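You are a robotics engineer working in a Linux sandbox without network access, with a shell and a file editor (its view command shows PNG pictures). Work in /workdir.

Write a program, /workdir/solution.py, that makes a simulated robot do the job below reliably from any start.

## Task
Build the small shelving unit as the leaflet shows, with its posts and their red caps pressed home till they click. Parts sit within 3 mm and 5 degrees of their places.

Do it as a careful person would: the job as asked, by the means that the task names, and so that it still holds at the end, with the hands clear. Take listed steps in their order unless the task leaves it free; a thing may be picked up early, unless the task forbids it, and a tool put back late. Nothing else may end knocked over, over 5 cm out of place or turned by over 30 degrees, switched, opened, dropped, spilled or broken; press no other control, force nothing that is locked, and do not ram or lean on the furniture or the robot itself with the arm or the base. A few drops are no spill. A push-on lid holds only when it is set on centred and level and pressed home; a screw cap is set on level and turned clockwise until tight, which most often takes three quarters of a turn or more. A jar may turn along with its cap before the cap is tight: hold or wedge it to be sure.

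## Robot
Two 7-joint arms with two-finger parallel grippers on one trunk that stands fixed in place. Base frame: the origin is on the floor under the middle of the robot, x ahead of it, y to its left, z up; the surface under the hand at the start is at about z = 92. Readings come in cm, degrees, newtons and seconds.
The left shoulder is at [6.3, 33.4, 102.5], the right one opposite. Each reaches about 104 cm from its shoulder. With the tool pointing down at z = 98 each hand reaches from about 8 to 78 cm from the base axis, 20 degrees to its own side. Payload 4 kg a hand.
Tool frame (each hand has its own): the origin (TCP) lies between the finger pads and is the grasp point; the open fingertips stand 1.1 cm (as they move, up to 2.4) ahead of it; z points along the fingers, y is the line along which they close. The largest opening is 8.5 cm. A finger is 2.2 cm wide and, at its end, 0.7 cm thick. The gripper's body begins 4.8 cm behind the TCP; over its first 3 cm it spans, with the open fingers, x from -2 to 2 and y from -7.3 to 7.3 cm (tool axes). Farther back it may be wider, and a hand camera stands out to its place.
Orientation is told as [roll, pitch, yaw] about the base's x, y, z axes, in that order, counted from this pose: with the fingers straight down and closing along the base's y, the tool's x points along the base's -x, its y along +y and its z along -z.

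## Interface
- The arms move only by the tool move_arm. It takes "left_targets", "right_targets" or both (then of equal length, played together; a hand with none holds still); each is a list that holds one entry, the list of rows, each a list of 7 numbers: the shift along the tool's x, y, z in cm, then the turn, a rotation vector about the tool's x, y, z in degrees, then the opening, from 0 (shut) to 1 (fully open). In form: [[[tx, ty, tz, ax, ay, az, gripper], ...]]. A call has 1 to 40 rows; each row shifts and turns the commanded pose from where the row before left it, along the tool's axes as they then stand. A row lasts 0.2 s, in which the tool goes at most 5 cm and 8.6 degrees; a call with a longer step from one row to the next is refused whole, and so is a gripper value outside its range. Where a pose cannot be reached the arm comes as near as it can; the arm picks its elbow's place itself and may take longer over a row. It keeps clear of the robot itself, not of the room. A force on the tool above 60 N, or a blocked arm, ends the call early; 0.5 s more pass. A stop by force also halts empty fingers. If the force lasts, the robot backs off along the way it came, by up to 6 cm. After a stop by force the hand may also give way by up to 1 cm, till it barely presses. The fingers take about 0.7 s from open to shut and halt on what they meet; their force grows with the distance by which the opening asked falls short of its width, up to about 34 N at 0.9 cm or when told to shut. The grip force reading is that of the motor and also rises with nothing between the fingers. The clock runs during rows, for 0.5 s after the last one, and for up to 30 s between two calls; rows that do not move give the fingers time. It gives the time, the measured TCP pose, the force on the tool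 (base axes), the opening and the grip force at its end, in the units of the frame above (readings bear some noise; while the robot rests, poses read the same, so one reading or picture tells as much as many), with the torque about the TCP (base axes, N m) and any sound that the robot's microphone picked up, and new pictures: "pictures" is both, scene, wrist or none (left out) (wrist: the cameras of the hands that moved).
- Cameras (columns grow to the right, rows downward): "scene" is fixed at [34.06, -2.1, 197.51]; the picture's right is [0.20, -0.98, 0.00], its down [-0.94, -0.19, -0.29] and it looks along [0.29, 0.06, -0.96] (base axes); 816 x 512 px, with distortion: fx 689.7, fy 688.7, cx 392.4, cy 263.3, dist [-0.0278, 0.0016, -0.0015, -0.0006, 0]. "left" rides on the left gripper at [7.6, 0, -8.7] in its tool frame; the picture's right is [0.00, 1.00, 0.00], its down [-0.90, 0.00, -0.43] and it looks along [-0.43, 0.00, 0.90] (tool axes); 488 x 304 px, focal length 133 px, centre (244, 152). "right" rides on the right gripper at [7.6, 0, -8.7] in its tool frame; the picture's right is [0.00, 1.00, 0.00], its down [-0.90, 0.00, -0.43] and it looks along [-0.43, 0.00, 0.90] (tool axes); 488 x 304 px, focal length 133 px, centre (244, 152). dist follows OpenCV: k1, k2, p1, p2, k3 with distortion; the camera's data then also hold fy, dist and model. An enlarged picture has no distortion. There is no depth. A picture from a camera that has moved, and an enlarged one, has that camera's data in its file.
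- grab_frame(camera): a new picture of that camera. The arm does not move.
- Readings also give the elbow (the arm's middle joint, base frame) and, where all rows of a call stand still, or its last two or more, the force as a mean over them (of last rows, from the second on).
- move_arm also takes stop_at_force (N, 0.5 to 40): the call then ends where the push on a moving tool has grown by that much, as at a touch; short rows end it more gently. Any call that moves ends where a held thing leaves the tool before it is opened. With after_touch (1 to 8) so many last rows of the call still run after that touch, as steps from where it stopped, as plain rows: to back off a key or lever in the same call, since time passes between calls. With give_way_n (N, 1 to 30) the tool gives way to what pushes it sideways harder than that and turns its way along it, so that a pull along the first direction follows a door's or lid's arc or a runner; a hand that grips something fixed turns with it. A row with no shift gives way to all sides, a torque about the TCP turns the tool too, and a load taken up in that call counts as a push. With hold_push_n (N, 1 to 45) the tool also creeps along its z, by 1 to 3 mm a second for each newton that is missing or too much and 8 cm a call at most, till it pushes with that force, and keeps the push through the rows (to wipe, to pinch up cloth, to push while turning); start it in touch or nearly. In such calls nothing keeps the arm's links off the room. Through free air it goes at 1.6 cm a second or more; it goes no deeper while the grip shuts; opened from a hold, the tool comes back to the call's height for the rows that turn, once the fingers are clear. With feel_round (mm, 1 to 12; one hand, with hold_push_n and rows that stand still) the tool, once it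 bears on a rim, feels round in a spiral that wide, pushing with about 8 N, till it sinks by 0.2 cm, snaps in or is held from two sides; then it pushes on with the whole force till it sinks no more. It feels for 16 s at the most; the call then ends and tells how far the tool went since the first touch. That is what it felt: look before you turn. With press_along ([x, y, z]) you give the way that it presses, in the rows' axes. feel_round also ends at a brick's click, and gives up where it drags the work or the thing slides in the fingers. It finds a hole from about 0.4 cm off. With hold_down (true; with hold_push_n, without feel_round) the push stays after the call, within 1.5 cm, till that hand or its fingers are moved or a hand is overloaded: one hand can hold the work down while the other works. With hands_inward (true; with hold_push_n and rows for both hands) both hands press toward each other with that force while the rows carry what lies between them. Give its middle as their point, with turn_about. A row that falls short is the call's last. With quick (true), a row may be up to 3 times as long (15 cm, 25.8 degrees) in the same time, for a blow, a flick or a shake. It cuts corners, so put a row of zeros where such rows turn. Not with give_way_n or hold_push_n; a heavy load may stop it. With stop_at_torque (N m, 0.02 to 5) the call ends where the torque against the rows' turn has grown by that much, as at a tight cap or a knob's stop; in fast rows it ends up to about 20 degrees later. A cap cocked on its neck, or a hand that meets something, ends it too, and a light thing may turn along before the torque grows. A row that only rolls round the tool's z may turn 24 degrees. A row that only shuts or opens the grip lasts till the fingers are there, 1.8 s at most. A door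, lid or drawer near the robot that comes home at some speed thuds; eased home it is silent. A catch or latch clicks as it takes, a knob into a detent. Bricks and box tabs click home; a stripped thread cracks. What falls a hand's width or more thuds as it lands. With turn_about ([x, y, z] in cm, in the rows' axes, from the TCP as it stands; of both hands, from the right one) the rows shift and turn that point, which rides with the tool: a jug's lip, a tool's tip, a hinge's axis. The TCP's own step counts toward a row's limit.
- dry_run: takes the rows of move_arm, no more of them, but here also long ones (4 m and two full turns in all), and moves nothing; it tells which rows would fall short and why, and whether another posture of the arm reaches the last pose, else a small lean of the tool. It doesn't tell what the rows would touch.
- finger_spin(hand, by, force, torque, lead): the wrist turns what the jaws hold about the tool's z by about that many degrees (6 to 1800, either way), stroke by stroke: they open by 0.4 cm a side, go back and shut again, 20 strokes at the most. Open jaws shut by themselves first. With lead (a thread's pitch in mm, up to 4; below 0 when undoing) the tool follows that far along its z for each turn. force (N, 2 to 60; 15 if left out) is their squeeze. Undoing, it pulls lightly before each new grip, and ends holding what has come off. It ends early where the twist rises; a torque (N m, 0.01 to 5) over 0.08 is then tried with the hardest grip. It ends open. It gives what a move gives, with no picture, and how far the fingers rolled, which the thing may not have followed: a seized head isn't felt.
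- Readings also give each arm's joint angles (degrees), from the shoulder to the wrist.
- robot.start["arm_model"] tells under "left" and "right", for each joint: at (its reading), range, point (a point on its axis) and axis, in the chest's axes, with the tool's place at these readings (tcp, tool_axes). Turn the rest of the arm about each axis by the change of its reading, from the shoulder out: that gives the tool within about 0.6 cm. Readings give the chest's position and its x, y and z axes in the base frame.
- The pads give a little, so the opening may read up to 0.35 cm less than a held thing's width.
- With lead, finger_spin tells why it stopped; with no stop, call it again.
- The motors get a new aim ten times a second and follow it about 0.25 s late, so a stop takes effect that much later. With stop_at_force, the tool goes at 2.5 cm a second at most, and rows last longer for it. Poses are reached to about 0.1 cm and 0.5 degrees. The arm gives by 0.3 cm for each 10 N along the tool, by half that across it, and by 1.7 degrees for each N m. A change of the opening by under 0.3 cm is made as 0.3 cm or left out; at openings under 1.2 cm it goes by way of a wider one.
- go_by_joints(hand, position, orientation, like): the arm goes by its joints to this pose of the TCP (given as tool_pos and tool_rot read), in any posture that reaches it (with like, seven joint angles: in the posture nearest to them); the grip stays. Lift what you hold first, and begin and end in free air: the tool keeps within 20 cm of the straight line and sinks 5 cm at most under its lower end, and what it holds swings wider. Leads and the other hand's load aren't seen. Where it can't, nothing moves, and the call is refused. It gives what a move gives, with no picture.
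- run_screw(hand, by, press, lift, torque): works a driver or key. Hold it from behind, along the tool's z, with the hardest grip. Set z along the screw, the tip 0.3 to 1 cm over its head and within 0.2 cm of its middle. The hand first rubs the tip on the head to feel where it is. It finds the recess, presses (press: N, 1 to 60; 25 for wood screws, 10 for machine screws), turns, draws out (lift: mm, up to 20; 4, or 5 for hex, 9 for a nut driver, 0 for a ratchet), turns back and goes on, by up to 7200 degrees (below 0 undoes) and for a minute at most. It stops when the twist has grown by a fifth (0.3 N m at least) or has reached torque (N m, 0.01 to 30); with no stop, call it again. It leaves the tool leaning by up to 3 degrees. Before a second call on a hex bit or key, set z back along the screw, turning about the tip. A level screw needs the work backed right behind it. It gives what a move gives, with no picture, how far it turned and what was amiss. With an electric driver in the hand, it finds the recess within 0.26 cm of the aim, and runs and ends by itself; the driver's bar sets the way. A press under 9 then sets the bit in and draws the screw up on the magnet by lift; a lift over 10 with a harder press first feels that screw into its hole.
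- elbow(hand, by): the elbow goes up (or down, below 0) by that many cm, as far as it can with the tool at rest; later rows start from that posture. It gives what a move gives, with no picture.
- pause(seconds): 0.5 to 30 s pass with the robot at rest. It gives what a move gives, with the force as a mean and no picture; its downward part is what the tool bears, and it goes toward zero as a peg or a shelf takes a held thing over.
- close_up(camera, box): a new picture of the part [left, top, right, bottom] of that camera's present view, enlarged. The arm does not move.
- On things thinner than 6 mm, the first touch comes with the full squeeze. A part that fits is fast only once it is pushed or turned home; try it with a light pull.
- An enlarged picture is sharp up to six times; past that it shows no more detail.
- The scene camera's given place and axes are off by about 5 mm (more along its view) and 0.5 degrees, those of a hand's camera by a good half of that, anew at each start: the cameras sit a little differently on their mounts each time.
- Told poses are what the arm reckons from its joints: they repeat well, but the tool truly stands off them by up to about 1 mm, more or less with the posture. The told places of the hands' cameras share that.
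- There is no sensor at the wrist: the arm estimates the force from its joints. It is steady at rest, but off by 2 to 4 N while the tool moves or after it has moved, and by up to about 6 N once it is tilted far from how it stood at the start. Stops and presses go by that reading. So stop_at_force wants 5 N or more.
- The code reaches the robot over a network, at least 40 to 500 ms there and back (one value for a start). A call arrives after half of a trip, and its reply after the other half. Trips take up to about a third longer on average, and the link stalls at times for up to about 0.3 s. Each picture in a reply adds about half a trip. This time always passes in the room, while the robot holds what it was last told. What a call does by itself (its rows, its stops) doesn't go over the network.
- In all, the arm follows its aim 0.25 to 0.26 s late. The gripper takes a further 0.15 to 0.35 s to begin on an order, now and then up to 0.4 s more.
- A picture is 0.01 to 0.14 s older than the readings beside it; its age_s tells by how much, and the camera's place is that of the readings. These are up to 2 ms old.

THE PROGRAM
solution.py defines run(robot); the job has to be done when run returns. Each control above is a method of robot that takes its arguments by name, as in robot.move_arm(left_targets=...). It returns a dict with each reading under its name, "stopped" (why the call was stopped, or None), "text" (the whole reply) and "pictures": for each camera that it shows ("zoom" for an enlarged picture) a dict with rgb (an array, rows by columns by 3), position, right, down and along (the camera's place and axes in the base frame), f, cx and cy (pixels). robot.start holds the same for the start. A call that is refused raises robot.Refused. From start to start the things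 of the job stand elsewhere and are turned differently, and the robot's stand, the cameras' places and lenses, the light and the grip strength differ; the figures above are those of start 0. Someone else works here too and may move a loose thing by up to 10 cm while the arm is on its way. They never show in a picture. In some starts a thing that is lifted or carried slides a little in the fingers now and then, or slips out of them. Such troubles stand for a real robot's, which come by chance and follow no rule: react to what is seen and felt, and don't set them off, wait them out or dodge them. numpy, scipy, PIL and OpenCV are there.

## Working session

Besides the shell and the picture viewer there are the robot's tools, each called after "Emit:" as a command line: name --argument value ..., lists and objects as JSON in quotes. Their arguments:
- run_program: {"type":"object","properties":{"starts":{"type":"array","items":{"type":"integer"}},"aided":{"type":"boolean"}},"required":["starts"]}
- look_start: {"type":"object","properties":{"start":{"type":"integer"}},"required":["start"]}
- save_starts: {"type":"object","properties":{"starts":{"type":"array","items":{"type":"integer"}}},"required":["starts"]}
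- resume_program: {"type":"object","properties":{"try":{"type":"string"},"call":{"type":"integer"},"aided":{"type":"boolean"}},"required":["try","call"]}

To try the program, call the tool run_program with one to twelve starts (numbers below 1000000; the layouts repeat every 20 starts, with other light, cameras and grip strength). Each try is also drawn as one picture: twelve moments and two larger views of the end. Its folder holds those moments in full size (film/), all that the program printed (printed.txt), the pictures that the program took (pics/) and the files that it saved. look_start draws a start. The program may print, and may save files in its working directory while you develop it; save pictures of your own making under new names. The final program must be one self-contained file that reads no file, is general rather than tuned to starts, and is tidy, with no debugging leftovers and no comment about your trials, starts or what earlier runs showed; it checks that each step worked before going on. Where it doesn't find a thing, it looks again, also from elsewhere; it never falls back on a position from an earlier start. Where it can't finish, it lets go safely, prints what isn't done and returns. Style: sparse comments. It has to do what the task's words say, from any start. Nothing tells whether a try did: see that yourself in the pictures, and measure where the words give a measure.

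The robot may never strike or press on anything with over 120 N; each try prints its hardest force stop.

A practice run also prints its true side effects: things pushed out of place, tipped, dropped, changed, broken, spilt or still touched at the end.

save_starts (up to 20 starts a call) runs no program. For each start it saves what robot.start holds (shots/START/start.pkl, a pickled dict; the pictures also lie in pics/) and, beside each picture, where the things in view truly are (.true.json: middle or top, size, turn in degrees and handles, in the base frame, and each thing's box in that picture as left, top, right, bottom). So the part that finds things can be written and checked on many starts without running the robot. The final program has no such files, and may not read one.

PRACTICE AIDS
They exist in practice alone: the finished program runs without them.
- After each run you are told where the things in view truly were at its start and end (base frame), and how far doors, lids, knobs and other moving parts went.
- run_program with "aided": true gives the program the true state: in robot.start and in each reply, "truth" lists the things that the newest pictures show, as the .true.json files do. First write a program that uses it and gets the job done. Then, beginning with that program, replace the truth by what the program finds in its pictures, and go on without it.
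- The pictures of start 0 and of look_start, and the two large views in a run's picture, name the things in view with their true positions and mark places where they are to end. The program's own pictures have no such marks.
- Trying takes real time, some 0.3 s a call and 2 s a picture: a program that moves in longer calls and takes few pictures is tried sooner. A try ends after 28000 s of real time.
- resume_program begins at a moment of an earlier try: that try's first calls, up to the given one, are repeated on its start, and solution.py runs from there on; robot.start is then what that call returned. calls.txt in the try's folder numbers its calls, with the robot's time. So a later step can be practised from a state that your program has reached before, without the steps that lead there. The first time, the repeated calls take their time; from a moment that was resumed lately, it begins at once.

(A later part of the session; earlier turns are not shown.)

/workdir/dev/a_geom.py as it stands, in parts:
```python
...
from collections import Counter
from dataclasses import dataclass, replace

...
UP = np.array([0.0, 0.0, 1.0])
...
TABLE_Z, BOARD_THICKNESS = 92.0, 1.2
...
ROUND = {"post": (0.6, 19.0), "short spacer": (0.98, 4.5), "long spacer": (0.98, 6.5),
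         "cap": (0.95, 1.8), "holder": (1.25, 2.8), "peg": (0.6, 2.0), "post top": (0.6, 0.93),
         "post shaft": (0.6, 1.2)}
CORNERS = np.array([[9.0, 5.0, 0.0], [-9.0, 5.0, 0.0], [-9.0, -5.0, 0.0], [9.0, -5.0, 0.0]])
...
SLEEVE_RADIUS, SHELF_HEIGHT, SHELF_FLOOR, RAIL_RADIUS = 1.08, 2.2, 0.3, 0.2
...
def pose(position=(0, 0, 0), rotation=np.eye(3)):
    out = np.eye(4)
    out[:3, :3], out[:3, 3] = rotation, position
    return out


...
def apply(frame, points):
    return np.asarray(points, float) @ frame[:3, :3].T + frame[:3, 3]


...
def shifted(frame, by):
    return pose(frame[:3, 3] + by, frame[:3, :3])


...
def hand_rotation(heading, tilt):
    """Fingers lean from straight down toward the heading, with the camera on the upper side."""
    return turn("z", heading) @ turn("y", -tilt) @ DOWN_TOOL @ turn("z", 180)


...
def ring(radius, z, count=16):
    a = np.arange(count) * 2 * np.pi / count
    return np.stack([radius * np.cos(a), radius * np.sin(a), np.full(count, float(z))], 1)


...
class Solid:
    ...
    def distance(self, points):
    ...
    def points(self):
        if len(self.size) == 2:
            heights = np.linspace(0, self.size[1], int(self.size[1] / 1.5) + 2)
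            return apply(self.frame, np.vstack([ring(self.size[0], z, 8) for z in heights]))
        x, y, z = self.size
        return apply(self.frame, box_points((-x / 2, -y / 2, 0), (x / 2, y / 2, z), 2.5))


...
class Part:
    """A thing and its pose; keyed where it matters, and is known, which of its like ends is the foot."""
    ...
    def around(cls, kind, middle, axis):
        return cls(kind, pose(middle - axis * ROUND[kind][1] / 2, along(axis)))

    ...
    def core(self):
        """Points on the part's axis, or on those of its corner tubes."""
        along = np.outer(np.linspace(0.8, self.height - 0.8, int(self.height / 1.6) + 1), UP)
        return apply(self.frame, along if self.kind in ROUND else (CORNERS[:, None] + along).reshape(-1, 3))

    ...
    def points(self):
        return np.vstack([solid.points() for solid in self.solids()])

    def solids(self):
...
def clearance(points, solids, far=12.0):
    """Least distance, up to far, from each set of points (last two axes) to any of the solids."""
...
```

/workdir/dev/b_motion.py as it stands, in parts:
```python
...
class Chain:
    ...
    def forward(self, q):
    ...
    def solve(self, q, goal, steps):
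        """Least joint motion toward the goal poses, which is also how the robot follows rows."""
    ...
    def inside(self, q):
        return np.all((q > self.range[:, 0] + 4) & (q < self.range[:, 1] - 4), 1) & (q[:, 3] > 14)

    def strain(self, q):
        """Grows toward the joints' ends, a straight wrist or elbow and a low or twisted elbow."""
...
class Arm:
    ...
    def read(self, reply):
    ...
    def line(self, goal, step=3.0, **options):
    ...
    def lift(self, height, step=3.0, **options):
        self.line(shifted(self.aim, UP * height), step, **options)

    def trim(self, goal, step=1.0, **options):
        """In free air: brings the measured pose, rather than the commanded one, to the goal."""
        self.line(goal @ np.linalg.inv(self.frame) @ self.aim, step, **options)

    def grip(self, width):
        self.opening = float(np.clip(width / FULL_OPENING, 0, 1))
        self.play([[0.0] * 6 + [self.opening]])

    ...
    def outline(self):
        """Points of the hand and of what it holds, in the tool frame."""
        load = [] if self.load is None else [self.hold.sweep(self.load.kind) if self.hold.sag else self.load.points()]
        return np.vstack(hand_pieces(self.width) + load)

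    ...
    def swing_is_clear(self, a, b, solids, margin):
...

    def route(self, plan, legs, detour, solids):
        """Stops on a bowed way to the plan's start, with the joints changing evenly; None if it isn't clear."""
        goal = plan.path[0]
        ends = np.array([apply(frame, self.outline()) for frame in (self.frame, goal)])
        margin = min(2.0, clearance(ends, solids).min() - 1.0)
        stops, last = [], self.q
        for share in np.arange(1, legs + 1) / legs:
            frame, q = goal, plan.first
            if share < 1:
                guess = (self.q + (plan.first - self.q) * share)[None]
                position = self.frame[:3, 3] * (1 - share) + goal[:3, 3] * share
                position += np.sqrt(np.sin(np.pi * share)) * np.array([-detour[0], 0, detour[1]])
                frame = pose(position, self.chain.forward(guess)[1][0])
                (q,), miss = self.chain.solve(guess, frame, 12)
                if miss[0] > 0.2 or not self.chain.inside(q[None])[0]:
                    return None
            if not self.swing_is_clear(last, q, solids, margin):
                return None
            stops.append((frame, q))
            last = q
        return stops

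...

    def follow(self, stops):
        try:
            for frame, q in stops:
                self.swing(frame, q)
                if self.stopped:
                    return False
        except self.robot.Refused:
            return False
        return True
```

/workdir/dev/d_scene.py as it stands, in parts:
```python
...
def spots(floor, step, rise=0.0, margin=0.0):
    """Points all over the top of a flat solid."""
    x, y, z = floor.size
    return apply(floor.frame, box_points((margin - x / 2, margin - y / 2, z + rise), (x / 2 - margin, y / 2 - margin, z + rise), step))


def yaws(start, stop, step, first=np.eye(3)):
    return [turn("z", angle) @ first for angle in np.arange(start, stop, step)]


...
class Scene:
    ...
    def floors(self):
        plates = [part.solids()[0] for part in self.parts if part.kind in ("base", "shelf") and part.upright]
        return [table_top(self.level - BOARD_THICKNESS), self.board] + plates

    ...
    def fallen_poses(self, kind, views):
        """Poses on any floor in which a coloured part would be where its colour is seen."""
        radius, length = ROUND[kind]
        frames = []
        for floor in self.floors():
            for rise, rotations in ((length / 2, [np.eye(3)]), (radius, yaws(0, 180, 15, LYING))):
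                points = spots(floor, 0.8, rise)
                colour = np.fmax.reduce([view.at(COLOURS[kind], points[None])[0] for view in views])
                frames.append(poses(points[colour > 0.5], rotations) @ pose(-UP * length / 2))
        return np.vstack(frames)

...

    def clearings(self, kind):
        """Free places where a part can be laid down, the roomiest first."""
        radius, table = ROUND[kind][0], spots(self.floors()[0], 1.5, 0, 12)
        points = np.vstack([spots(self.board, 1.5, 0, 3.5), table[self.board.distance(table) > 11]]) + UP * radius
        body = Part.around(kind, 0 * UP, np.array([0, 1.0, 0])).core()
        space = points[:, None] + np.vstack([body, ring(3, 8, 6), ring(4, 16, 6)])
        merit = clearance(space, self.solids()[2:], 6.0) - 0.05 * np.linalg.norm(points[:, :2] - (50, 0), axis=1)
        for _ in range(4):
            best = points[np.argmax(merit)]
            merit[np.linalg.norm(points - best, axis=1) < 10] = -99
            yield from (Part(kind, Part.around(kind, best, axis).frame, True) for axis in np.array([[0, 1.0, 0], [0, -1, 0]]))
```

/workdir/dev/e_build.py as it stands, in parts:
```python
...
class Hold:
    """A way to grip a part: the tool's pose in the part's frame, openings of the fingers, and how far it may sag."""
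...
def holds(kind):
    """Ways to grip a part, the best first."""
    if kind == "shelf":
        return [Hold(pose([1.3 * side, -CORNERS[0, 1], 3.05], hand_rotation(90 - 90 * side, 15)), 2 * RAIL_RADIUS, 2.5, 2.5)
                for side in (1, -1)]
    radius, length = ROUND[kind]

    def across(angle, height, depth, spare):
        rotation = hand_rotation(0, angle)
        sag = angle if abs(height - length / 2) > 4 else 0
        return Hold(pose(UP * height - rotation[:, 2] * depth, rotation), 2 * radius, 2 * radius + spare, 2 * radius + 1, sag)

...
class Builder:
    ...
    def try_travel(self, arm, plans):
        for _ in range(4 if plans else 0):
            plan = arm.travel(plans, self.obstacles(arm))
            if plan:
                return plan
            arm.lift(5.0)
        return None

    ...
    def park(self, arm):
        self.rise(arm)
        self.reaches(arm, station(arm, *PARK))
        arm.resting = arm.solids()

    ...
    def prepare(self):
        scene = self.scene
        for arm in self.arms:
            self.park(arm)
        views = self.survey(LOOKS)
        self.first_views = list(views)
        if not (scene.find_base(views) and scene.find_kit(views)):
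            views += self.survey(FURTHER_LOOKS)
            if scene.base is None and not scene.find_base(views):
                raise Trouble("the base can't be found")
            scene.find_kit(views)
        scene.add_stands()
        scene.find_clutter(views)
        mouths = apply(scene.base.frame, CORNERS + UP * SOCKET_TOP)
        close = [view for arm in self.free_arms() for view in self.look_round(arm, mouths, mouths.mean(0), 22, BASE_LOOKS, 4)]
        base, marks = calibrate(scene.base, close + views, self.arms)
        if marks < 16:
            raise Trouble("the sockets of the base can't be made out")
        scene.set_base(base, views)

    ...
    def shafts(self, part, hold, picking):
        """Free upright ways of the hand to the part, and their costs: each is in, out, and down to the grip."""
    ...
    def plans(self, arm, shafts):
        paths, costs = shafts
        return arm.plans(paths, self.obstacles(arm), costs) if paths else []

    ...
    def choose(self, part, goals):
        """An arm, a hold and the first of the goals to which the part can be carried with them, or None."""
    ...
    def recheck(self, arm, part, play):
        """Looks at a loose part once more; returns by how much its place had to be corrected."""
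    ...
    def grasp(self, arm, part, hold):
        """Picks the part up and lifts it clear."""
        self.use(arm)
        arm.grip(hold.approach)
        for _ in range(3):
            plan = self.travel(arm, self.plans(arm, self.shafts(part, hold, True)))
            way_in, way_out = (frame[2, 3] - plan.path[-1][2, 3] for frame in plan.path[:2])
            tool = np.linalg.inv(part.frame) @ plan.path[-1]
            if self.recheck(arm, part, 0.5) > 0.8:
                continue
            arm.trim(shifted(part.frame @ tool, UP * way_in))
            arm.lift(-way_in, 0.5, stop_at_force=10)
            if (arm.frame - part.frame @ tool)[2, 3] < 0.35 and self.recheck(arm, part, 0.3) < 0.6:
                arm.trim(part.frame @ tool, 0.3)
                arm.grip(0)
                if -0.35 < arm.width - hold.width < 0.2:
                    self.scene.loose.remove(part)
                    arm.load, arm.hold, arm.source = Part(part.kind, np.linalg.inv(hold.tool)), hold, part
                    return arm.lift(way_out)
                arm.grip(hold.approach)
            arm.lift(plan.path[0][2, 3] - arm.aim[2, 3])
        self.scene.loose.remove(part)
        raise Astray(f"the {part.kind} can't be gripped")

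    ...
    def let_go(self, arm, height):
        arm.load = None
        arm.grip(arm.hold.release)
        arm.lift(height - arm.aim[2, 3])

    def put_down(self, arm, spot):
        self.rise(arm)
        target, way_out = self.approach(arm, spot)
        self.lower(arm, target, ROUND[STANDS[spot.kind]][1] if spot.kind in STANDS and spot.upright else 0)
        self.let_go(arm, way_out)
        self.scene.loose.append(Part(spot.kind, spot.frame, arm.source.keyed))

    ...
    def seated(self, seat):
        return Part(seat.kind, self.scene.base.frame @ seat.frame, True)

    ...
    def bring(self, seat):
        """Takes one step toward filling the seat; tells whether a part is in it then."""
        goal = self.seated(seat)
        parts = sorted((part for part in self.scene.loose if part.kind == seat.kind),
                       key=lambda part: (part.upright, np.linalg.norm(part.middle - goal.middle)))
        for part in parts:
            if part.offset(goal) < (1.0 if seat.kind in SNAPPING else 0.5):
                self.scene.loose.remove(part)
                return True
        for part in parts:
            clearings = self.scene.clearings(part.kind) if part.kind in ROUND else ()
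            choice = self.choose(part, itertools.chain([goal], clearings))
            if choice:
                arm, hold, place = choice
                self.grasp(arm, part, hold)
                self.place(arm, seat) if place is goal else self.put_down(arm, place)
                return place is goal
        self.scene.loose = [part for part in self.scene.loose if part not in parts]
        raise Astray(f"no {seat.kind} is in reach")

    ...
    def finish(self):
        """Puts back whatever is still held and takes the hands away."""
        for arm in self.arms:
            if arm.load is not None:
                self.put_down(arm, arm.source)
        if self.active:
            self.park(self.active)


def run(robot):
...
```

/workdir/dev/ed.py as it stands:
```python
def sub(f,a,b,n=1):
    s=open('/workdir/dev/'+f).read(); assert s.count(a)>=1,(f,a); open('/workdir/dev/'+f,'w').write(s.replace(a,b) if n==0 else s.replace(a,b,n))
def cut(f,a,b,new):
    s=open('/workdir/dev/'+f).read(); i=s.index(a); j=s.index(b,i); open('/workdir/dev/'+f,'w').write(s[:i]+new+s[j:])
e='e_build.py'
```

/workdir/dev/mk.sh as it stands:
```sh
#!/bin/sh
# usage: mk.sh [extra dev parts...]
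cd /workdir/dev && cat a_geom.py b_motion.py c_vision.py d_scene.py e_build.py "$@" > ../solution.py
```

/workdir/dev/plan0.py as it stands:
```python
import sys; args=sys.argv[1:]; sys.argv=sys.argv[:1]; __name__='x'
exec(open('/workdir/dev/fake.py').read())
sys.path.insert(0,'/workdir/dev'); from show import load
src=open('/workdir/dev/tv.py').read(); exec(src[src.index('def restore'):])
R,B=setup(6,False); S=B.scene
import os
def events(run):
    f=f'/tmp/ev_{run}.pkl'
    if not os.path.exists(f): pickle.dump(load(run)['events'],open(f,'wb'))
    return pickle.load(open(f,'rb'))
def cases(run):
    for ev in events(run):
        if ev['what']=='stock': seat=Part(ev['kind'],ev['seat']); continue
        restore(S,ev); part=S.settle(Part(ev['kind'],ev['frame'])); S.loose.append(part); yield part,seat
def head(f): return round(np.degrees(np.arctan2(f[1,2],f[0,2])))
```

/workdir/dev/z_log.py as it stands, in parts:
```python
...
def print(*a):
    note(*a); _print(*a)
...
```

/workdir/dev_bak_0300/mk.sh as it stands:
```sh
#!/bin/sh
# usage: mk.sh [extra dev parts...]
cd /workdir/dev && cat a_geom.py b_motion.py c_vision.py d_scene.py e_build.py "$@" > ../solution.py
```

```bash
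cd /tmp && export OMP_NUM_THREADS=1 OPENBLAS_NUM_THREADS=1 && cat > /tmp/t60.py <<'E'
exec(open('/workdir/dev/plan0.py').read())
ch=B.arms[0].chain
print(ch.range.T, [np.linalg.norm(ch.points[a]-ch.points[b]).round(1) for a,b in((1,3),(3,5))], np.linalg.norm(ch.tcp-ch.points[5]))
for run in('019_start55','019_start52'):
  part,seat=list(cases(run))[-1]
  goal=B.seated(seat); print(goal.foot)
  for tilt in (15,25,35,-20,-30):
   for side in (1,-1):
    for xx in (1.3,-1):
      h=Hold(pose([xx*side,-5,3.05],hand_rotation(90-90*side,tilt)),0.4,2.5,2.5)
      sh=B.shafts(goal,h,False); o=[]
      for path,c in zip(*sh):
        o.append((path[-1][0,3].round(),head(path[-1]),round(c,1).item(),path[0][2,3].round(),path[1][2,3].round(),[round(min([q.cost for q in B.plans(a,([path],[0]))],default=99),1) for a in B.arms]))
      print(tilt,side,xx,str(o).replace('np.float64','').replace('(','').replace(')',''))
E
timeout 500 python /tmp/t60.py 2>&1 | tail -50
```

```text
[[-175. -126. -175.    2. -175. -117. -175.]
 [ 175.  126.  175.  145.  175.  117.  175.]] [np.float64(42.1), np.float64(31.4)] 30.95006462028794
[ 62.    8.  100.7]
15 1 1.3 [67.0, 90, 3.4, 120.0, 110.0, [99, 99], 57.0, -90, 3.4, 120.0, 110.0, [7.4, 99]]
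15 1 -1 []
15 -1 1.3 [67.0, -90, 3.4, 120.0, 110.0, [99, 99], 57.0, 90, 3.4, 120.0, 110.0, [99, 99]]
15 -1 -1 []
25 1 1.3 []
25 1 -1 []
25 -1 1.3 []
25 -1 -1 []
35 1 1.3 []
35 1 -1 []
35 -1 1.3 []
35 -1 -1 []
-20 1 1.3 []
-20 1 -1 []
-20 -1 1.3 []
-20 -1 -1 []
-30 1 1.3 []
-30 1 -1 []
-30 -1 1.3 []
-30 -1 -1 []
[ 61.9   8.1 109.5]
15 1 1.3 [67.0, 90, 0.0, 120.0, 117.0, [99, 99], 57.0, -90, 0.0, 120.0, 117.0, [5.9, 99]]
15 1 -1 [67.0, 90, 0.0, 120.0, 117.0, [99, 99], 57.0, -90, 0.0, 120.0, 117.0, [4.0, 99]]
15 -1 1.3 [67.0, -90, 0.0, 120.0, 117.0, [99, 99], 57.0, 90, 0.0, 120.0, 117.0, [99, 99]]
15 -1 -1 [67.0, -90, 0.0, 120.0, 117.0, [99, 99], 57.0, 90, 0.0, 120.0, 117.0, [99, 99]]
25 1 1.3 [67.0, 90, 0.0, 120.0, 117.0, [99, 99], 57.0, -90, 0.0, 120.0, 117.0, [0.0, 99]]
25 1 -1 [67.0, 90, 0.0, 120.0, 117.0, [99, 99], 57.0, -90, 0.0, 120.0, 117.0, [0.0, 99]]
25 -1 1.3 [67.0, -90, 0.0, 120.0, 117.0, [99, 99], 57.0, 90, 0.0, 120.0, 117.0, [99, 99]]
25 -1 -1 [67.0, -90, 0.0, 120.0, 117.0, [99, 99], 57.0, 90, 0.0, 120.0, 117.0, [99, 99]]
35 1 1.3 [67.0, 90, 0.0, 120.0, 117.0, [99, 99], 57.0, -90, 0.0, 120.0, 117.0, [0.0, 99]]
35 1 -1 [67.0, 90, 0.0, 120.0, 117.0, [99, 99], 57.0, -90, 0.0, 120.0, 117.0, [0.0, 99]]
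35 -1 1.3 [67.0, -90, 0.0, 120.0, 117.0, [99, 99], 57.0, 90, 0.0, 120.0, 117.0, [99, 0.6]]
35 -1 -1 [67.0, -90, 0.0, 120.0, 117.0, [99, 99], 57.0, 90, 0.0, 120.0, 117.0, [99, 0.2]]
-20 1 1.3 [67.0, -90, 0.0, 120.0, 117.0, [99, 99], 57.0, 90, 0.0, 120.0, 117.0, [99, 99]]
-20 1 -1 [67.0, -90, 0.0, 120.0, 117.0, [99, 99], 57.0, 90, 0.0, 120.0, 117.0, [99, 99]]
-20 -1 1.3 [67.0, 90, 0.0, 120.0, 117.0, [99, 99], 57.0, -90, 0.0, 120.0, 117.0, [0.6, 99]]
-20 -1 -1 [67.0, 90, 0.0, 120.0, 117.0, [99, 99], 57.0, -90, 0.0, 120.0, 117.0, [0.9, 99]]
-30 1 1.3 [67.0, -90, 0.0, 120.0, 117.0, [99, 99], 57.0, 90, 0.0, 120.0, 117.0, [99, 1.4]]
-30 1 -1 [67.0, -90, 0.2, 120.0, 117.0, [99, 99], 57.0, 90, 0.2, 120.0, 117.0, [99, 3.0]]
-30 -1 1.3 [67.0, 90, 0.0, 120.0, 117.0, [99, 99], 57.0, -90, 0.0, 120.0, 117.0, [0.0, 99]]
-30 -1 -1 [67.0, 90, 0.2, 120.0, 117.0, [99, 99], 57.0, -90, 0.2, 120.0, 117.0, [0.0, 99]]
```

```bash
cd /workdir/dev && cp -r /workdir/dev /workdir/dev_bak_0410 && cat > /tmp/e1.py <<'E'
import sys; sys.path.insert(0,'/workdir/dev')
from ed import *
b='b_motion.py'; d='d_scene.py'
cut(b,'    def route(self','    def follow(', '''    def bowed_way(self, plan, legs, bow, solids, margin):
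        """Stops on a way to the plan's start with the joints changing evenly; None if it isn't clear."""
        stops, last = [], self.q
        for share in np.arange(1, legs + 1) / legs:
            frame, q = plan.path[0], plan.first
            if share < 1:
                guess = (self.q + (q - self.q) * share)[None]
                position = self.frame[:3, 3] * (1 - share) + frame[:3, 3] * share
                position += np.sqrt(np.sin(np.pi * share)) * np.array([-bow[0], 0, bow[1]])
                frame = pose(position, self.chain.forward(guess)[1][0])
                (q,), miss = self.chain.solve(guess, frame, 12)
                if miss[0] > 0.2 or not self.chain.inside(q[None])[0]:
                    return None
            if not self.swing_is_clear(last, q, solids, margin):
                return None
            stops.append((frame, q))
            last = q
        return stops

    def roundabout_way(self, plan, solids, margin):
        """Stops on a way found by growing trees of clear swings from both ends toward random postures."""
        def grow(tree, target):
            branch = min(tree, key=lambda branch: np.abs(branch[-1] - target).sum())
            for q in np.linspace(branch[-1], target, int(np.abs(branch[-1] - target).max() / 35) + 2)[1:]:
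                if not self.swing_is_clear(branch[-1], q, solids, margin):
                    return None
                branch = branch + [q]
                tree.append(branch)
            return branch

        targets = np.random.default_rng(0).normal((self.q + plan.first) / 2, 18 + np.abs(self.q - plan.first) / 4, (3000, 7))
        tcp, rot = self.chain.forward(targets)[:2]
        fair = self.chain.inside(targets) & (self.chain.strain(targets) < 12) & (tcp[:, 0] > 30) & (rot[:, 2, 2] < -0.3)
        trees = [[self.q]], [[plan.first]]
        for target in targets[fair][:80]:
            out, back = (grow(tree, target) for tree in trees)
            if out and back:
                postures = np.array(out[1:] + back[-2:0:-1])
                frames = map(pose, *self.chain.forward(postures)[:2])
                return [*zip(frames, postures), (plan.path[0], plan.first)]
        return None

    def ways(self, plans, solids):
        """Plans and the stops on clear ways to their starts, the plainest ways first."""
        def margin(plan):
            ends = np.array([apply(frame, self.outline()) for frame in (self.frame, plan.path[0])])
            return min(2.0, clearance(ends, solids).min() - 1.0)

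        bows = [(1, (0, 0)), (3, (0, 0)), (4, (3, 3)), (5, (0, 8)), (5, (10, 4)), (5, (8, 12)), (6, (20, 5)), (6, (18, 16))]
        plans = sorted(plans, key=lambda plan: plan.cost + np.abs(plan.first - self.q).sum() / 100)
        for group in (plans[:3], plans[3:40:4]):
            for (legs, bow), plan in itertools.product(bows, group):
                yield plan, self.bowed_way(plan, legs, bow, solids, margin(plan))
        for plan in plans[:2]:
            yield plan, self.roundabout_way(plan, solids, margin(plan))

    def travel(self, plans, solids):
        """Goes by the joints to the start of the best plan that has a clear way; returns that plan or None."""
        return next((plan for plan, stops in self.ways(plans, solids) if stops and self.follow(stops)), None)

''')
cut(e,'        return [Hold(pose([1.3 * side','    radius, length = ROUND[kind]\n\n    def across','''        return [Hold(pose([place * side, -CORNERS[0, 1], 3.05], hand_rotation(90 - 90 * side, tilt)), 2 * RAIL_RADIUS, 2.5, 2.5)
                for place, tilt in ((1.3, 15), (0, 35), (-4, 15), (4, 15), (0, -20), (-4, 40)) for side in (1, -1)]
''')
cut(e,'            plan = self.travel(arm, self.plans(arm, self.shafts(part, hold, True)))','                arm.grip(hold.approach)\n            arm.lift(plan','''            plan = self.try_travel(arm, self.plans(arm, self.shafts(part, hold, True)))
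            if plan is None:
                break
            way_in, way_out = (frame[2, 3] - plan.path[-1][2, 3] for frame in plan.path[:2])
            tool = np.linalg.inv(part.frame) @ plan.path[-1]
            if self.recheck(arm, part, 0.5) > 0.8:
                continue
            arm.trim(shifted(part.frame @ tool, UP * way_in))
            arm.lift(-way_in, 0.5, stop_at_force=10)
            stands_fast = part.kind == "post" and part.upright
            if (arm.frame - part.frame @ tool)[2, 3] < 0.35 and (stands_fast or self.recheck(arm, part, 0.3) < 0.6):
                arm.trim(part.frame @ tool, 0.3)
                arm.grip(0)
                if -0.35 < arm.width - hold.width < 0.2:
                    self.scene.loose.remove(part)
                    arm.load, arm.hold, arm.source = Part(part.kind, np.linalg.inv(hold.tool)), hold, part
                    if part.kind == "shelf" and not part.upright:
                        arm.line(shifted(arm.aim, 3 * part.axis), 1.0)
                    return arm.lift(way_out)
''')
sub(e,'''            clearings = self.scene.clearings(part.kind) if part.kind in ROUND else ()
            choice = self.choose(part, itertools.chain([goal], clearings))''','''            choice = self.choose(part, itertools.chain([goal], self.scene.clearings(part.kind)))''')
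cut(e,'        for arm in self.arms:\n            if arm.load is not None:\n                self.put_down','        if self.active:','''        for arm in self.arms:
            if arm.load is not None:
                with suppress(Trouble):
                    self.put_down(arm, arm.source)
            if arm.load is not None:
                height = arm.frame[2, 3]
                with suppress(Astray):
                    arm.lift(TABLE_Z - height, 0.5, stop_at_force=6)
                self.let_go(arm, height)
''')
sub('a_geom.py','from dataclasses','from contextlib import suppress\nfrom dataclasses')
s=open('/workdir/dev/'+d).read(); i=s.index('    def clearings(')
open('/workdir/dev/'+d,'w').write(s[:i]+'''    def clearings(self, kind):
        """Free places where a part can be laid down, the roomiest first."""
        if kind == "shelf":
            rests, margin = [Part(kind, pose(rotation=spin)) for spin in yaws(0, 180, 90)], 12
        else:
            rests, margin = [Part.around(kind, UP * ROUND[kind][0], np.array([0, y, 0])) for y in (1.0, -1.0)], 3.5
        table = spots(self.floors()[0], 1.5, 0, 12)
        points = np.vstack([spots(self.board, 1.5, 0, margin), table[self.board.distance(table) > 11]])
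        space = points[:, None] + np.vstack([rest.core() for rest in rests] + [ring(3, 9, 6), ring(4, 17, 6)])
        merit = clearance(space, self.solids()[2:], 6.0) - 0.05 * np.linalg.norm(points[:, :2] - (50, 0), axis=1)
        for _ in range(4):
            best = points[np.argmax(merit)]
            merit[np.linalg.norm(points - best, axis=1) < 10] = -99
            yield from (Part(kind, shifted(rest.frame, best), True) for rest in rests)
''')
E
python /tmp/e1.py && cd /tmp && export OMP_NUM_THREADS=1 OPENBLAS_NUM_THREADS=1 && timeout 500 python /workdir/dev/fake.py 6 | cut -c1-220
```

```text
prepare 30 2
post    r legs 1 lifts 0 cost 0.0 at [ 66.5  16.9 103.8] head 10 tops [6.0, 15.0]; 5.2s
post    r legs 1 lifts 0 cost 0.0 at [ 66.5  -0.9 103.8] head -10 tops [6.0, 15.0]; 4.5s
post    r legs 4 lifts 0 cost 0.0 at [ 56.5  16.9 103.8] head 10 tops [6.0, 15.0]; 4.9s
post    r legs 5 lifts 0 cost 0.0 at [ 56.5  -0.9 103.8] head -10 tops [6.0, 15.0]; 4.8s
short    l legs 6 lifts 0 cost 0.0 at [66.8 17.5 99.8] head -70 tops [21.0, 21.0]; 4.6s
short    r legs 3 lifts 0 cost 3.0 at [66.7 -1.5 99.8] head 60 tops [21.0, 21.0]; 3.6s
short    r legs 5 lifts 0 cost 0.1 at [56.5 16.8 99.8] head 20 tops [21.0, 21.0]; 5.6s
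short    r legs 1 lifts 0 cost 0.0 at [56.5 -0.8 99.8] head -20 tops [21.0, 21.0]; 4.9s
shelf    l legs 7 lifts 0 cost 10.7 at [ 57.    6.7 103.8] head -90 tops [16.5, 6.0]; 7.8s
long     r legs 5 lifts 0 cost 0.0 at [ 66.8  16.5 108.2] head 70 tops [13.5, 12.0]; 4.8s
long     r legs 4 lifts 0 cost 0.0 at [ 66.8  -1.5 108.2] head 70 tops [13.5, 12.0]; 5.5s
long     r legs 5 lifts 0 cost 0.1 at [ 56.5  16.9 108.2] head 10 tops [13.5, 12.0]; 5.4s
long     r legs 1 lifts 0 cost 0.0 at [ 56.5  -0.9 108.2] head -10 tops [13.5, 12.0]; 6.0s
shelf    l legs 5 lifts 0 cost 5.9 at [ 57.    6.7 112.5] head -90 tops [7.5, 4.5]; 2.3s
cap    l legs 5 lifts 0 cost 0.1 at [ 66.4  16.6 114.6] head 30 tops [4.5, 6.0]; 7.7s
cap    r legs 4 lifts 0 cost 0.0 at [ 66.6  -1.6 114.6] head 60 tops [4.5, 6.0]; 7.1s
cap    r legs 5 lifts 0 cost 0.1 at [ 56.9  16.3 114.6] head 80 tops [4.5, 6.0]; 7.4s
cap    r legs 4 lifts 0 cost 0.0 at [ 56.3  -0.8 114.6] head -20 tops [4.5, 6.0]; 7.2s
383
```

```bash
cd /tmp && export OMP_NUM_THREADS=1 OPENBLAS_NUM_THREADS=1 && cat > /tmp/t61.py <<'E'
exec(open('/workdir/dev/plan0.py').read())
_rw=Arm.roundabout_way
def rw(s,*a):
    t=time.time(); o=_rw(s,*a); print('   roundabout',o and len(o),'%.1fs'%(time.time()-t)); return o
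Arm.roundabout_way=rw
_g=Builder.grasp
def g(s,arm,part,hold): print('   grasp',arm.side,part.middle,hold.tool[:3,3],hold.tool[:3,2]); _g(s,arm,part,hold)
Builder.grasp=g
_p=Builder.put_down
def p(s,arm,spot): print('   put',spot.middle,spot.frame[:2,0]); _p(s,arm,spot)
Builder.put_down=p
for run in('019_start52','019_start55'):
  for k,(part,seat) in enumerate(cases(run)):
    if part.kind!='shelf' or (run[-1]=='2' and k>1 and 0): continue
    S.loose=[q for q in S.loose if q.kind!='shelf' or q is part]
    print(run,part.middle,part.axis); t=time.time()
    try:
        for i in range(4):
            if B.bring(seat): print('   done'); break
    except Trouble as x: print('   ',x)
    for a in B.arms: a.load=None
    B.park(B.active); print('   %.0fs'%(time.time()-t))
E
timeout 550 python /tmp/t61.py 2>&1 | tail -60
```

```text
019_start52 [65.4 22.6 98.3] [0.1 0.7 0.7]
   grasp left [65.4 22.6 98.3] [-4. -5.  3.] [ 0.3  0.  -1. ]
   put [37.  -0.5 93.2] [1. 0.]
   grasp left [37.  -0.5 93.2] [ 1.3 -5.   3. ] [ 0.3  0.  -1. ]
   done
   11s
019_start52 [65.3 23.4 96.3] [0.  0.3 1. ]
   grasp left [65.3 23.4 96.3] [-1.3 -5.   3. ] [-0.3  0.  -1. ]
   put [37.  -0.5 93.2] [1. 0.]
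   grasp left [37.  -0.5 93.2] [ 1.3 -5.   3. ] [ 0.3  0.  -1. ]
   done
   10s
019_start52 [65.3 23.4 96.2] [0.  0.3 1. ]
   grasp left [65.3 23.4 96.2] [-1.3 -5.   3. ] [-0.3  0.  -1. ]
   put [37.  -0.5 93.2] [1. 0.]
   grasp left [37.  -0.5 93.2] [ 1.3 -5.   3. ] [ 0.3  0.  -1. ]
   done
   10s
019_start52 [65.3 23.4 96.3] [0.  0.3 1. ]
   grasp left [65.3 23.4 96.3] [-1.3 -5.   3. ] [-0.3  0.  -1. ]
   put [37.  -0.5 93.2] [1. 0.]
   grasp left [37.  -0.5 93.2] [ 1.3 -5.   3. ] [ 0.3  0.  -1. ]
   done
   8s
019_start55 [63.2 26.5 94.3] [ 0. -0.  1.]
   grasp left [63.2 26.5 94.3] [ 1.3 -5.   3. ] [ 0.3  0.  -1. ]
   roundabout 6 0.2s
   done
   6s
019_start55 [63.2 26.6 94.3] [ 0. -0.  1.]
   grasp left [63.2 26.6 94.3] [ 1.3 -5.   3. ] [ 0.3  0.  -1. ]
   roundabout 11 0.6s
   done
   7s
```

```bash
cd /workdir/dev && ./mk.sh z_log.py && python -c "import ast;ast.parse(open('/workdir/solution.py').read())"; du -sh /workdir/runs; df -h /workdir | tail -1; cat /tmp/st.py
```

```text
3.7G	/workdir/runs
/dev/vda        252G  5.2G   76G   7% /
import re,glob,sys,numpy as np,collections
np.set_printoptions(precision=2,suppress=True,linewidth=200)
R=collections.defaultdict(list); LOW=collections.defaultdict(list)
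for f in sorted(glob.glob('/workdir/runs/*/moves.txt')):
    if int(f.split('/')[3][:3])<int(sys.argv[1]): continue
    k=0
    for l in open(f):
        m=re.search(r'ERR \[(.*?)\] tilt (\d+)/(\d+)',l)
        if l.startswith('grasp'):
            k=0; kind=re.match(r'grasp \w+ ([a-z ]+?) \[',l)[1]
        if (l.startswith('grasp') or l.startswith('refine  ')) and m and m[3]=='0':
            e=np.array(m[1].split(),float)
            if np.abs(e).max()<1.5: R[kind,min(k,2)].append(e)
            k+=1
        if l.startswith('lower'):
            m=re.match(r'lower ([a-z ]+?) (True|False) \[(.*?)\]',l); LOW[m[1]].append([*map(float,m[3].split()),m[2]=='True'])
        if 'feel_round' in l: print(f.split('/')[3],kind,l[l.find('first touch'):][:40].strip())
for key in sorted(R):
    a=np.array(R[key]); r=np.hypot(a[:,0],a[:,1]); print(key,len(a),'mean',a.mean(0),'sd',a.std(0),'top',np.sort(r)[::-1][:6])
for k,a in LOW.items(): a=np.array(a); print(k,len(a),int(a[:,3].sum()),np.sort(np.hypot(a[:,0],a[:,1]))[::-1][:8])
```

Emit:
run_program --starts '[56,57,58,59,60,61]'

```text
start 56: the program crashed; ended at 100 s after 29 calls; force stops 0; side effects: none; picture: runs/020_start56/film.png
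truly, at the start (base frame, cm): short spacer middle [59.5, -11.0, 95.4], turned -90.0 degrees; short spacer middle [59.5, -17.2, 95.4], turned -90.0 degrees; short spacer middle [59.5, -23.4, 95.4], turned -90.0 degrees; short spacer middle [59.5, -29.6, 95.4], turned -90.0 degrees; basket shelf middle [63.0, 28.1, 94.3], turned 0.0 degrees; long spacer middle [66.5, -11.0, 96.4], turned -90.0 degrees; long spacer middle [66.5, -17.2, 96.4], turned -90.0 degrees; long spacer middle [66.5, -23.4, 96.4], turned -90.0 degrees; long spacer middle [66.5, -29.6, 96.4], turned -90.0 degrees; basket shelf middle [63.0, 43.1, 94.3], turned 0.0 degrees; steel post middle [73.5, -11.0, 102.7], turned -90.0 degrees; steel post middle [73.5, -17.2, 102.7], turned -90.0 degrees; steel post middle [73.5, -23.4, 102.7], turned -90.0 degrees; steel post middle [73.5, -29.6, 102.7], turned -90.0 degrees; post cap middle [53.0, -11.0, 94.1], turned -90.0 degrees; post cap middle [53.0, -17.2, 94.1], turned -90.0 degrees
truly, at the end (base frame, cm): short spacer middle [59.5, -11.0, 95.4], turned -90.0 degrees; short spacer middle [59.5, -17.2, 95.4], turned -90.0 degrees; short spacer middle [59.5, -23.4, 95.4], turned -90.0 degrees; short spacer middle [59.5, -29.6, 95.4], turned -90.0 degrees; basket shelf middle [63.0, 28.1, 94.3], turned 0.0 degrees; long spacer middle [66.5, -11.0, 96.4], turned -90.0 degrees; long spacer middle [66.5, -17.2, 96.4], turned -90.0 degrees; long spacer middle [66.5, -23.4, 96.4], turned -90.0 degrees; long spacer middle [66.5, -29.6, 96.4], turned -90.0 degrees; basket shelf middle [63.0, 43.1, 94.3], turned 0.0 degrees; steel post middle [73.5, -11.0, 102.7], turned -90.0 degrees; steel post middle [73.5, -17.2, 102.7], turned -90.0 degrees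; steel post middle [73.5, -23.4, 102.7], turned -90.0 degrees; steel post middle [73.5, -29.6, 102.7], turned -90.0 degrees; post cap middle [53.0, -11.0, 94.1], turned -90.0 degrees; post cap middle [53.0, -17.2, 94.1], turned -90.0 degrees
Traceback (most recent call last):
  File "solution.py", line 1713, in g
    try: return f(self)
                ~^^^^^^
  File "solution.py", line 1597, in build
    self.prepare()
    ~~~~~~~~~~~~^^
  File "solution.py", line 1247, in prepare
    raise Trouble("the base can't be found")
<run_path>.Trouble: the base can't be found

Stopped: the base can't be found.
Not done, still to be fitted: 2 x shelf, 4 x long spacer, 4 x short spacer, 4 x cap, 4 x post
cpu 32 pictures 12 calls 29
Traceback (most recent call last):
  File "solution.py", line 1724, in run
    _pickle.dump(dict(start=robot.start, log=r.log, events=r.events, mounts={a.side: a.mount for a in _B[0].arms}, base=_B[0].scene.base.frame), open('log.pkl', 'wb'))
                                                                                                                        ^^^^^^^^^^^^^^^^^^^^^^
AttributeError: 'NoneType' object has no attribute 'frame'

start 57: the program ran to its end; ended at 1348 s after 555 calls; force stops 0; side effects: none; picture: runs/020_start57/film.png
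truly, at the start (base frame, cm): short spacer middle [59.5, -11.0, 95.4], turned -90.0 degrees; short spacer middle [59.5, -17.2, 95.4], turned -90.0 degrees; short spacer middle [59.5, -23.4, 95.4], turned -90.0 degrees; short spacer middle [59.5, -29.6, 95.4], turned -90.0 degrees; basket shelf middle [63.0, 28.1, 94.3], turned 0.0 degrees; long spacer middle [66.5, -11.0, 96.4], turned -90.0 degrees; long spacer middle [66.5, -17.2, 96.4], turned -90.0 degrees; long spacer middle [66.5, -23.4, 96.4], turned -90.0 degrees; long spacer middle [66.5, -29.6, 96.4], turned -90.0 degrees; basket shelf middle [63.0, 43.1, 94.3], turned 0.0 degrees; steel post middle [73.5, -11.0, 102.7], turned -90.0 degrees; steel post middle [73.5, -17.2, 102.7], turned -90.0 degrees; steel post middle [73.5, -23.4, 102.7], turned -90.0 degrees; steel post middle [73.5, -29.6, 102.7], turned -90.0 degrees; post cap middle [53.0, -11.0, 94.1], turned -90.0 degrees; post cap middle [53.0, -17.2, 94.1], turned -90.0 degrees
truly, at the end (base frame, cm): short spacer middle [67.0, -0.9, 98.4], turned -19.0 degrees; short spacer middle [57.0, 17.0, 98.4], turned -59.0 degrees; short spacer middle [57.0, -1.0, 98.4], turned -71.0 degrees; basket shelf middle [62.0, 8.0, 101.8], turned -90.0 degrees; long spacer middle [67.0, -0.9, 106.1], turned 9.0 degrees; long spacer middle [57.0, 17.1, 106.1], turned -41.0 degrees; long spacer middle [57.0, -0.9, 106.1], turned -49.0 degrees; basket shelf middle [62.0, 8.0, 110.5], turned -90.0 degrees; steel post middle [67.0, -1.0, 103.5], turned -80.0 degrees; post cap middle [67.0, 17.0, 112.7], turned -60.0 degrees; post cap middle [67.0, -1.0, 112.7], turned -120.0 degrees; post cap middle [57.0, 17.0, 112.7], turned -100.0 degrees; post cap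 middle [57.0, -1.0, 112.7], turned -98.0 degrees; raisin box middle [29.7, -53.8, 98.7], turned 0.0 degrees; can of soup middle [42.8, -54.0, 97.5], turned -70.0 degrees; mug middle [33.5, 54.3, 95.8], turned 168.0 degrees
Looking round again: the post slipped from the fingers.
TRUTH []
FOUND [([27.9, 2.2, 92.6], 90)] missing 0 cpu 251
grasp left post [27.92  2.21 92.62] ax [0.42 0.91 0.  ] hold [-2.02  0.   11.36] [ 0.98  0.   -0.17] 
The shelving unit is built.
cpu 392 pictures 136 calls 555

start 58: the program ran to its end; ended at 1011 s after 502 calls; force stops 0; side effects: none; picture: runs/020_start58/film.png
truly, at the start (base frame, cm): short spacer middle [59.5, -11.0, 95.4], turned -90.0 degrees; short spacer middle [59.5, -17.2, 95.4], turned -90.0 degrees; short spacer middle [59.5, -23.4, 95.4], turned -90.0 degrees; short spacer middle [59.5, -29.6, 95.4], turned -90.0 degrees; basket shelf middle [63.0, 28.1, 94.3], turned 0.0 degrees; long spacer middle [66.5, -11.0, 96.4], turned -90.0 degrees; long spacer middle [66.5, -17.2, 96.4], turned -90.0 degrees; long spacer middle [66.5, -23.4, 96.4], turned -90.0 degrees; long spacer middle [66.5, -29.6, 96.4], turned -90.0 degrees; basket shelf middle [63.0, 43.1, 94.3], turned 0.0 degrees; steel post middle [73.5, -11.0, 102.7], turned -90.0 degrees; steel post middle [73.5, -17.2, 102.7], turned -90.0 degrees; steel post middle [73.5, -23.4, 102.7], turned -90.0 degrees; steel post middle [73.5, -29.6, 102.7], turned -90.0 degrees; post cap middle [53.0, -11.0, 94.1], turned -90.0 degrees; post cap middle [53.0, -17.2, 94.1], turned -90.0 degrees
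truly, at the end (base frame, cm): short spacer middle [67.0, -1.1, 98.4], turned -18.0 degrees; short spacer middle [56.9, 16.9, 98.4], turned -59.0 degrees; short spacer middle [57.0, -1.1, 98.4], turned -50.0 degrees; basket shelf middle [62.1, 7.9, 101.8], turned -90.0 degrees; long spacer middle [67.0, -1.1, 106.1], turned 9.0 degrees; long spacer middle [57.0, 17.0, 106.1], turned -39.0 degrees; long spacer middle [57.0, -1.1, 106.1], turned -49.0 degrees; basket shelf middle [61.9, 7.9, 110.5], turned -90.0 degrees; steel post middle [67.0, 17.0, 103.5], turned -60.0 degrees; steel post middle [67.0, -1.0, 103.5], turned -80.0 degrees; post cap middle [67.0, 17.0, 112.7], turned -60.0 degrees; post cap middle [67.0, -1.0, 112.7], turned -120.0 degrees; post cap middle [57.0, 17.0, 112.7], turned -110.0 degrees; post cap middle [57.0, -1.0, 112.7], turned -19.0 degrees; raisin box middle [29.7, -53.8, 98.7], turned 0.0 degrees; can of soup middle [42.8, -54.0, 97.5], turned -70.0 degrees
The shelving unit is built.
cpu 242 pictures 116 calls 502

start 59: the program ran to its end; ended at 1116 s after 543 calls; force stops 0; side effects: none; picture: runs/020_start59/film.png
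truly, at the start (base frame, cm): short spacer middle [59.5, -11.0, 95.4], turned -90.0 degrees; short spacer middle [59.5, -17.2, 95.4], turned -90.0 degrees; short spacer middle [59.5, -23.4, 95.4], turned -90.0 degrees; short spacer middle [59.5, -29.6, 95.4], turned -90.0 degrees; basket shelf middle [63.0, 28.1, 94.3], turned 0.0 degrees; long spacer middle [66.5, -11.0, 96.4], turned -90.0 degrees; long spacer middle [66.5, -17.2, 96.4], turned -90.0 degrees; long spacer middle [66.5, -23.4, 96.4], turned -90.0 degrees; long spacer middle [66.5, -29.6, 96.4], turned -90.0 degrees; basket shelf middle [63.0, 43.1, 94.3], turned 0.0 degrees; steel post middle [73.5, -11.0, 102.7], turned -90.0 degrees; steel post middle [73.5, -17.2, 102.7], turned -90.0 degrees; steel post middle [73.5, -23.4, 102.7], turned -90.0 degrees; steel post middle [73.5, -29.6, 102.7], turned -90.0 degrees; post cap middle [53.0, -11.0, 94.1], turned -90.0 degrees; post cap middle [53.0, -17.2, 94.1], turned -90.0 degrees
truly, at the end (base frame, cm): short spacer middle [67.0, 17.0, 98.4], turned -150.0 degrees; short spacer middle [66.9, -1.0, 98.4], turned -21.0 degrees; short spacer middle [57.0, 17.0, 98.4], turned -61.0 degrees; short spacer middle [57.0, -1.0, 98.4], turned -63.0 degrees; basket shelf middle [62.0, 7.9, 101.8], turned -90.0 degrees; long spacer middle [67.0, 17.0, 106.1], turned -9.0 degrees; long spacer middle [67.0, -1.0, 106.1], turned 10.0 degrees; long spacer middle [57.0, 17.0, 106.1], turned -26.0 degrees; long spacer middle [57.0, -1.0, 106.1], turned -49.0 degrees; basket shelf middle [62.0, 7.9, 110.5], turned -90.0 degrees; steel post middle [67.0, 17.0, 103.5], turned -60.0 degrees; steel post middle [67.0, -1.0, 103.5], turned -70.0 degrees; post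 cap middle [67.0, 17.0, 112.7], turned -60.0 degrees; post cap middle [67.0, -1.0, 112.7], turned -120.0 degrees; post cap middle [57.0, 17.0, 112.7], turned -100.0 degrees; post cap middle [57.0, -1.0, 112.7], turned -99.0 degrees
Looking round again: the shelf slipped from the fingers.
TRUTH []
FOUND [([62.4, 40.5, 94.3], 0)] missing 0 cpu 239
The shelving unit is built.
cpu 287 pictures 131 calls 543

start 60: the program ran to its end; ended at 1256 s after 584 calls; force stops 0; side effects: none; picture: runs/020_start60/film.png
truly, at the start (base frame, cm): short spacer middle [59.5, -11.0, 95.4], turned -90.0 degrees; short spacer middle [59.5, -17.2, 95.4], turned -90.0 degrees; short spacer middle [59.5, -23.4, 95.4], turned -90.0 degrees; short spacer middle [59.5, -29.6, 95.4], turned -90.0 degrees; basket shelf middle [63.0, 28.1, 94.3], turned 0.0 degrees; long spacer middle [66.5, -11.0, 96.4], turned -90.0 degrees; long spacer middle [66.5, -17.2, 96.4], turned -90.0 degrees; long spacer middle [66.5, -23.4, 96.4], turned -90.0 degrees; long spacer middle [66.5, -29.6, 96.4], turned -90.0 degrees; basket shelf middle [63.0, 43.1, 94.3], turned 0.0 degrees; steel post middle [73.5, -11.0, 102.7], turned -90.0 degrees; steel post middle [73.5, -17.2, 102.7], turned -90.0 degrees; steel post middle [73.5, -23.4, 102.7], turned -90.0 degrees; steel post middle [73.5, -29.6, 102.7], turned -90.0 degrees; post cap middle [53.0, -11.0, 94.1], turned -90.0 degrees; post cap middle [53.0, -17.2, 94.1], turned -90.0 degrees
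truly, at the end (base frame, cm): short spacer middle [67.0, -1.0, 98.4], turned -17.0 degrees; short spacer middle [57.0, 17.0, 98.4], turned -60.0 degrees; short spacer middle [57.0, -0.9, 98.4], turned 29.0 degrees; basket shelf middle [62.0, 7.9, 101.8], turned -90.0 degrees; long spacer middle [67.0, -1.0, 106.1], turned -38.0 degrees; long spacer middle [57.0, 17.0, 106.1], turned -40.0 degrees; long spacer middle [57.0, -1.0, 106.1], turned -49.0 degrees; basket shelf middle [61.9, 8.0, 110.5], turned -90.0 degrees; steel post middle [67.0, 17.0, 103.5], turned -60.0 degrees; steel post middle [67.0, -1.0, 103.5], turned -73.0 degrees; post cap middle [67.0, 17.0, 112.7], turned -57.0 degrees; post cap middle [67.0, -1.0, 112.7], turned -120.0 degrees; post cap middle [57.0, 17.0, 112.7], turned -100.0 degrees; post cap middle [57.0, -1.0, 112.7], turned -99.0 degrees; raisin box middle [29.7, -53.8, 98.7], turned 0.0 degrees; can of soup middle [42.8, -54.0, 97.5], turned -70.0 degrees
Looking round again: the short spacer slipped from the fingers.
TRUTH []
FOUND [([43.0, -19.3, 93.0], 90)] missing 0 cpu 174
grasp right short spacer [ 43.01 -19.28  92.98] ax [-0.69 -0.72  0.  ] hold [-1.73  0.    3.91] [ 0.91  0.   -0.42] 
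Looking round again: the long spacer slipped from the fingers.
TRUTH []
FOUND [([57.0, -13.0, 94.2], 90)] missing 0 cpu 232
grasp right long spacer [ 56.97 -13.04  94.18] ax [-0.98 -0.19  0.  ] hold [-1.73  0.    4.01] [ 0.91  0.   -0.42] 
The shelving unit is built.
cpu 306 pictures 148 calls 584

start 61: the program ran to its end; ended at 1334 s after 543 calls; force stops 0; side effects: none; picture: runs/020_start61/film.png
truly, at the start (base frame, cm): short spacer middle [59.5, -11.0, 95.4], turned -90.0 degrees; short spacer middle [59.5, -17.2, 95.4], turned -90.0 degrees; short spacer middle [59.5, -23.4, 95.4], turned -90.0 degrees; short spacer middle [59.5, -29.6, 95.4], turned -90.0 degrees; basket shelf middle [63.0, 28.1, 94.3], turned 0.0 degrees; long spacer middle [66.5, -11.0, 96.4], turned -90.0 degrees; long spacer middle [66.5, -17.2, 96.4], turned -90.0 degrees; long spacer middle [66.5, -23.4, 96.4], turned -90.0 degrees; long spacer middle [66.5, -29.6, 96.4], turned -90.0 degrees; basket shelf middle [63.0, 43.1, 94.3], turned 0.0 degrees; steel post middle [73.5, -11.0, 102.7], turned -90.0 degrees; steel post middle [73.5, -17.2, 102.7], turned -90.0 degrees; steel post middle [73.5, -23.4, 102.7], turned -90.0 degrees; steel post middle [73.5, -29.6, 102.7], turned -90.0 degrees; post cap middle [53.0, -11.0, 94.1], turned -90.0 degrees; post cap middle [53.0, -17.2, 94.1], turned -90.0 degrees
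truly, at the end (base frame, cm): short spacer middle [67.0, -1.0, 98.4], turned -19.0 degrees; short spacer middle [57.0, 17.0, 98.4], turned -59.0 degrees; short spacer middle [57.0, -1.0, 98.4], turned -50.0 degrees; basket shelf middle [61.9, 8.0, 101.8], turned -90.0 degrees; long spacer middle [67.0, 17.0, 106.1], turned -9.0 degrees; long spacer middle [67.0, -1.0, 106.1], turned 9.0 degrees; long spacer middle [57.0, 17.0, 106.1], turned -40.0 degrees; long spacer middle [57.0, -1.0, 106.1], turned -49.0 degrees; basket shelf middle [62.0, 8.0, 110.5], turned -90.0 degrees; steel post middle [67.0, 17.0, 103.5], turned -60.0 degrees; post cap middle [67.0, 17.0, 112.7], turned -61.0 degrees; post cap middle [67.0, -1.0, 112.7], turned -120.0 degrees; post cap middle [57.0, 17.0, 112.7], turned -108.0 degrees; post cap middle [57.0, -1.0, 112.7], turned -20.0 degrees; raisin box middle [29.7, -53.8, 98.7], turned 0.0 degrees; can of soup middle [42.8, -54.0, 97.5], turned -70.0 degrees
Looking round again: the shelf is not where it was.
TRUTH []
FOUND [([68.0, 40.1, 94.4], 0)] missing 0 cpu 232
The shelving unit is built.
cpu 279 pictures 131 calls 543
```

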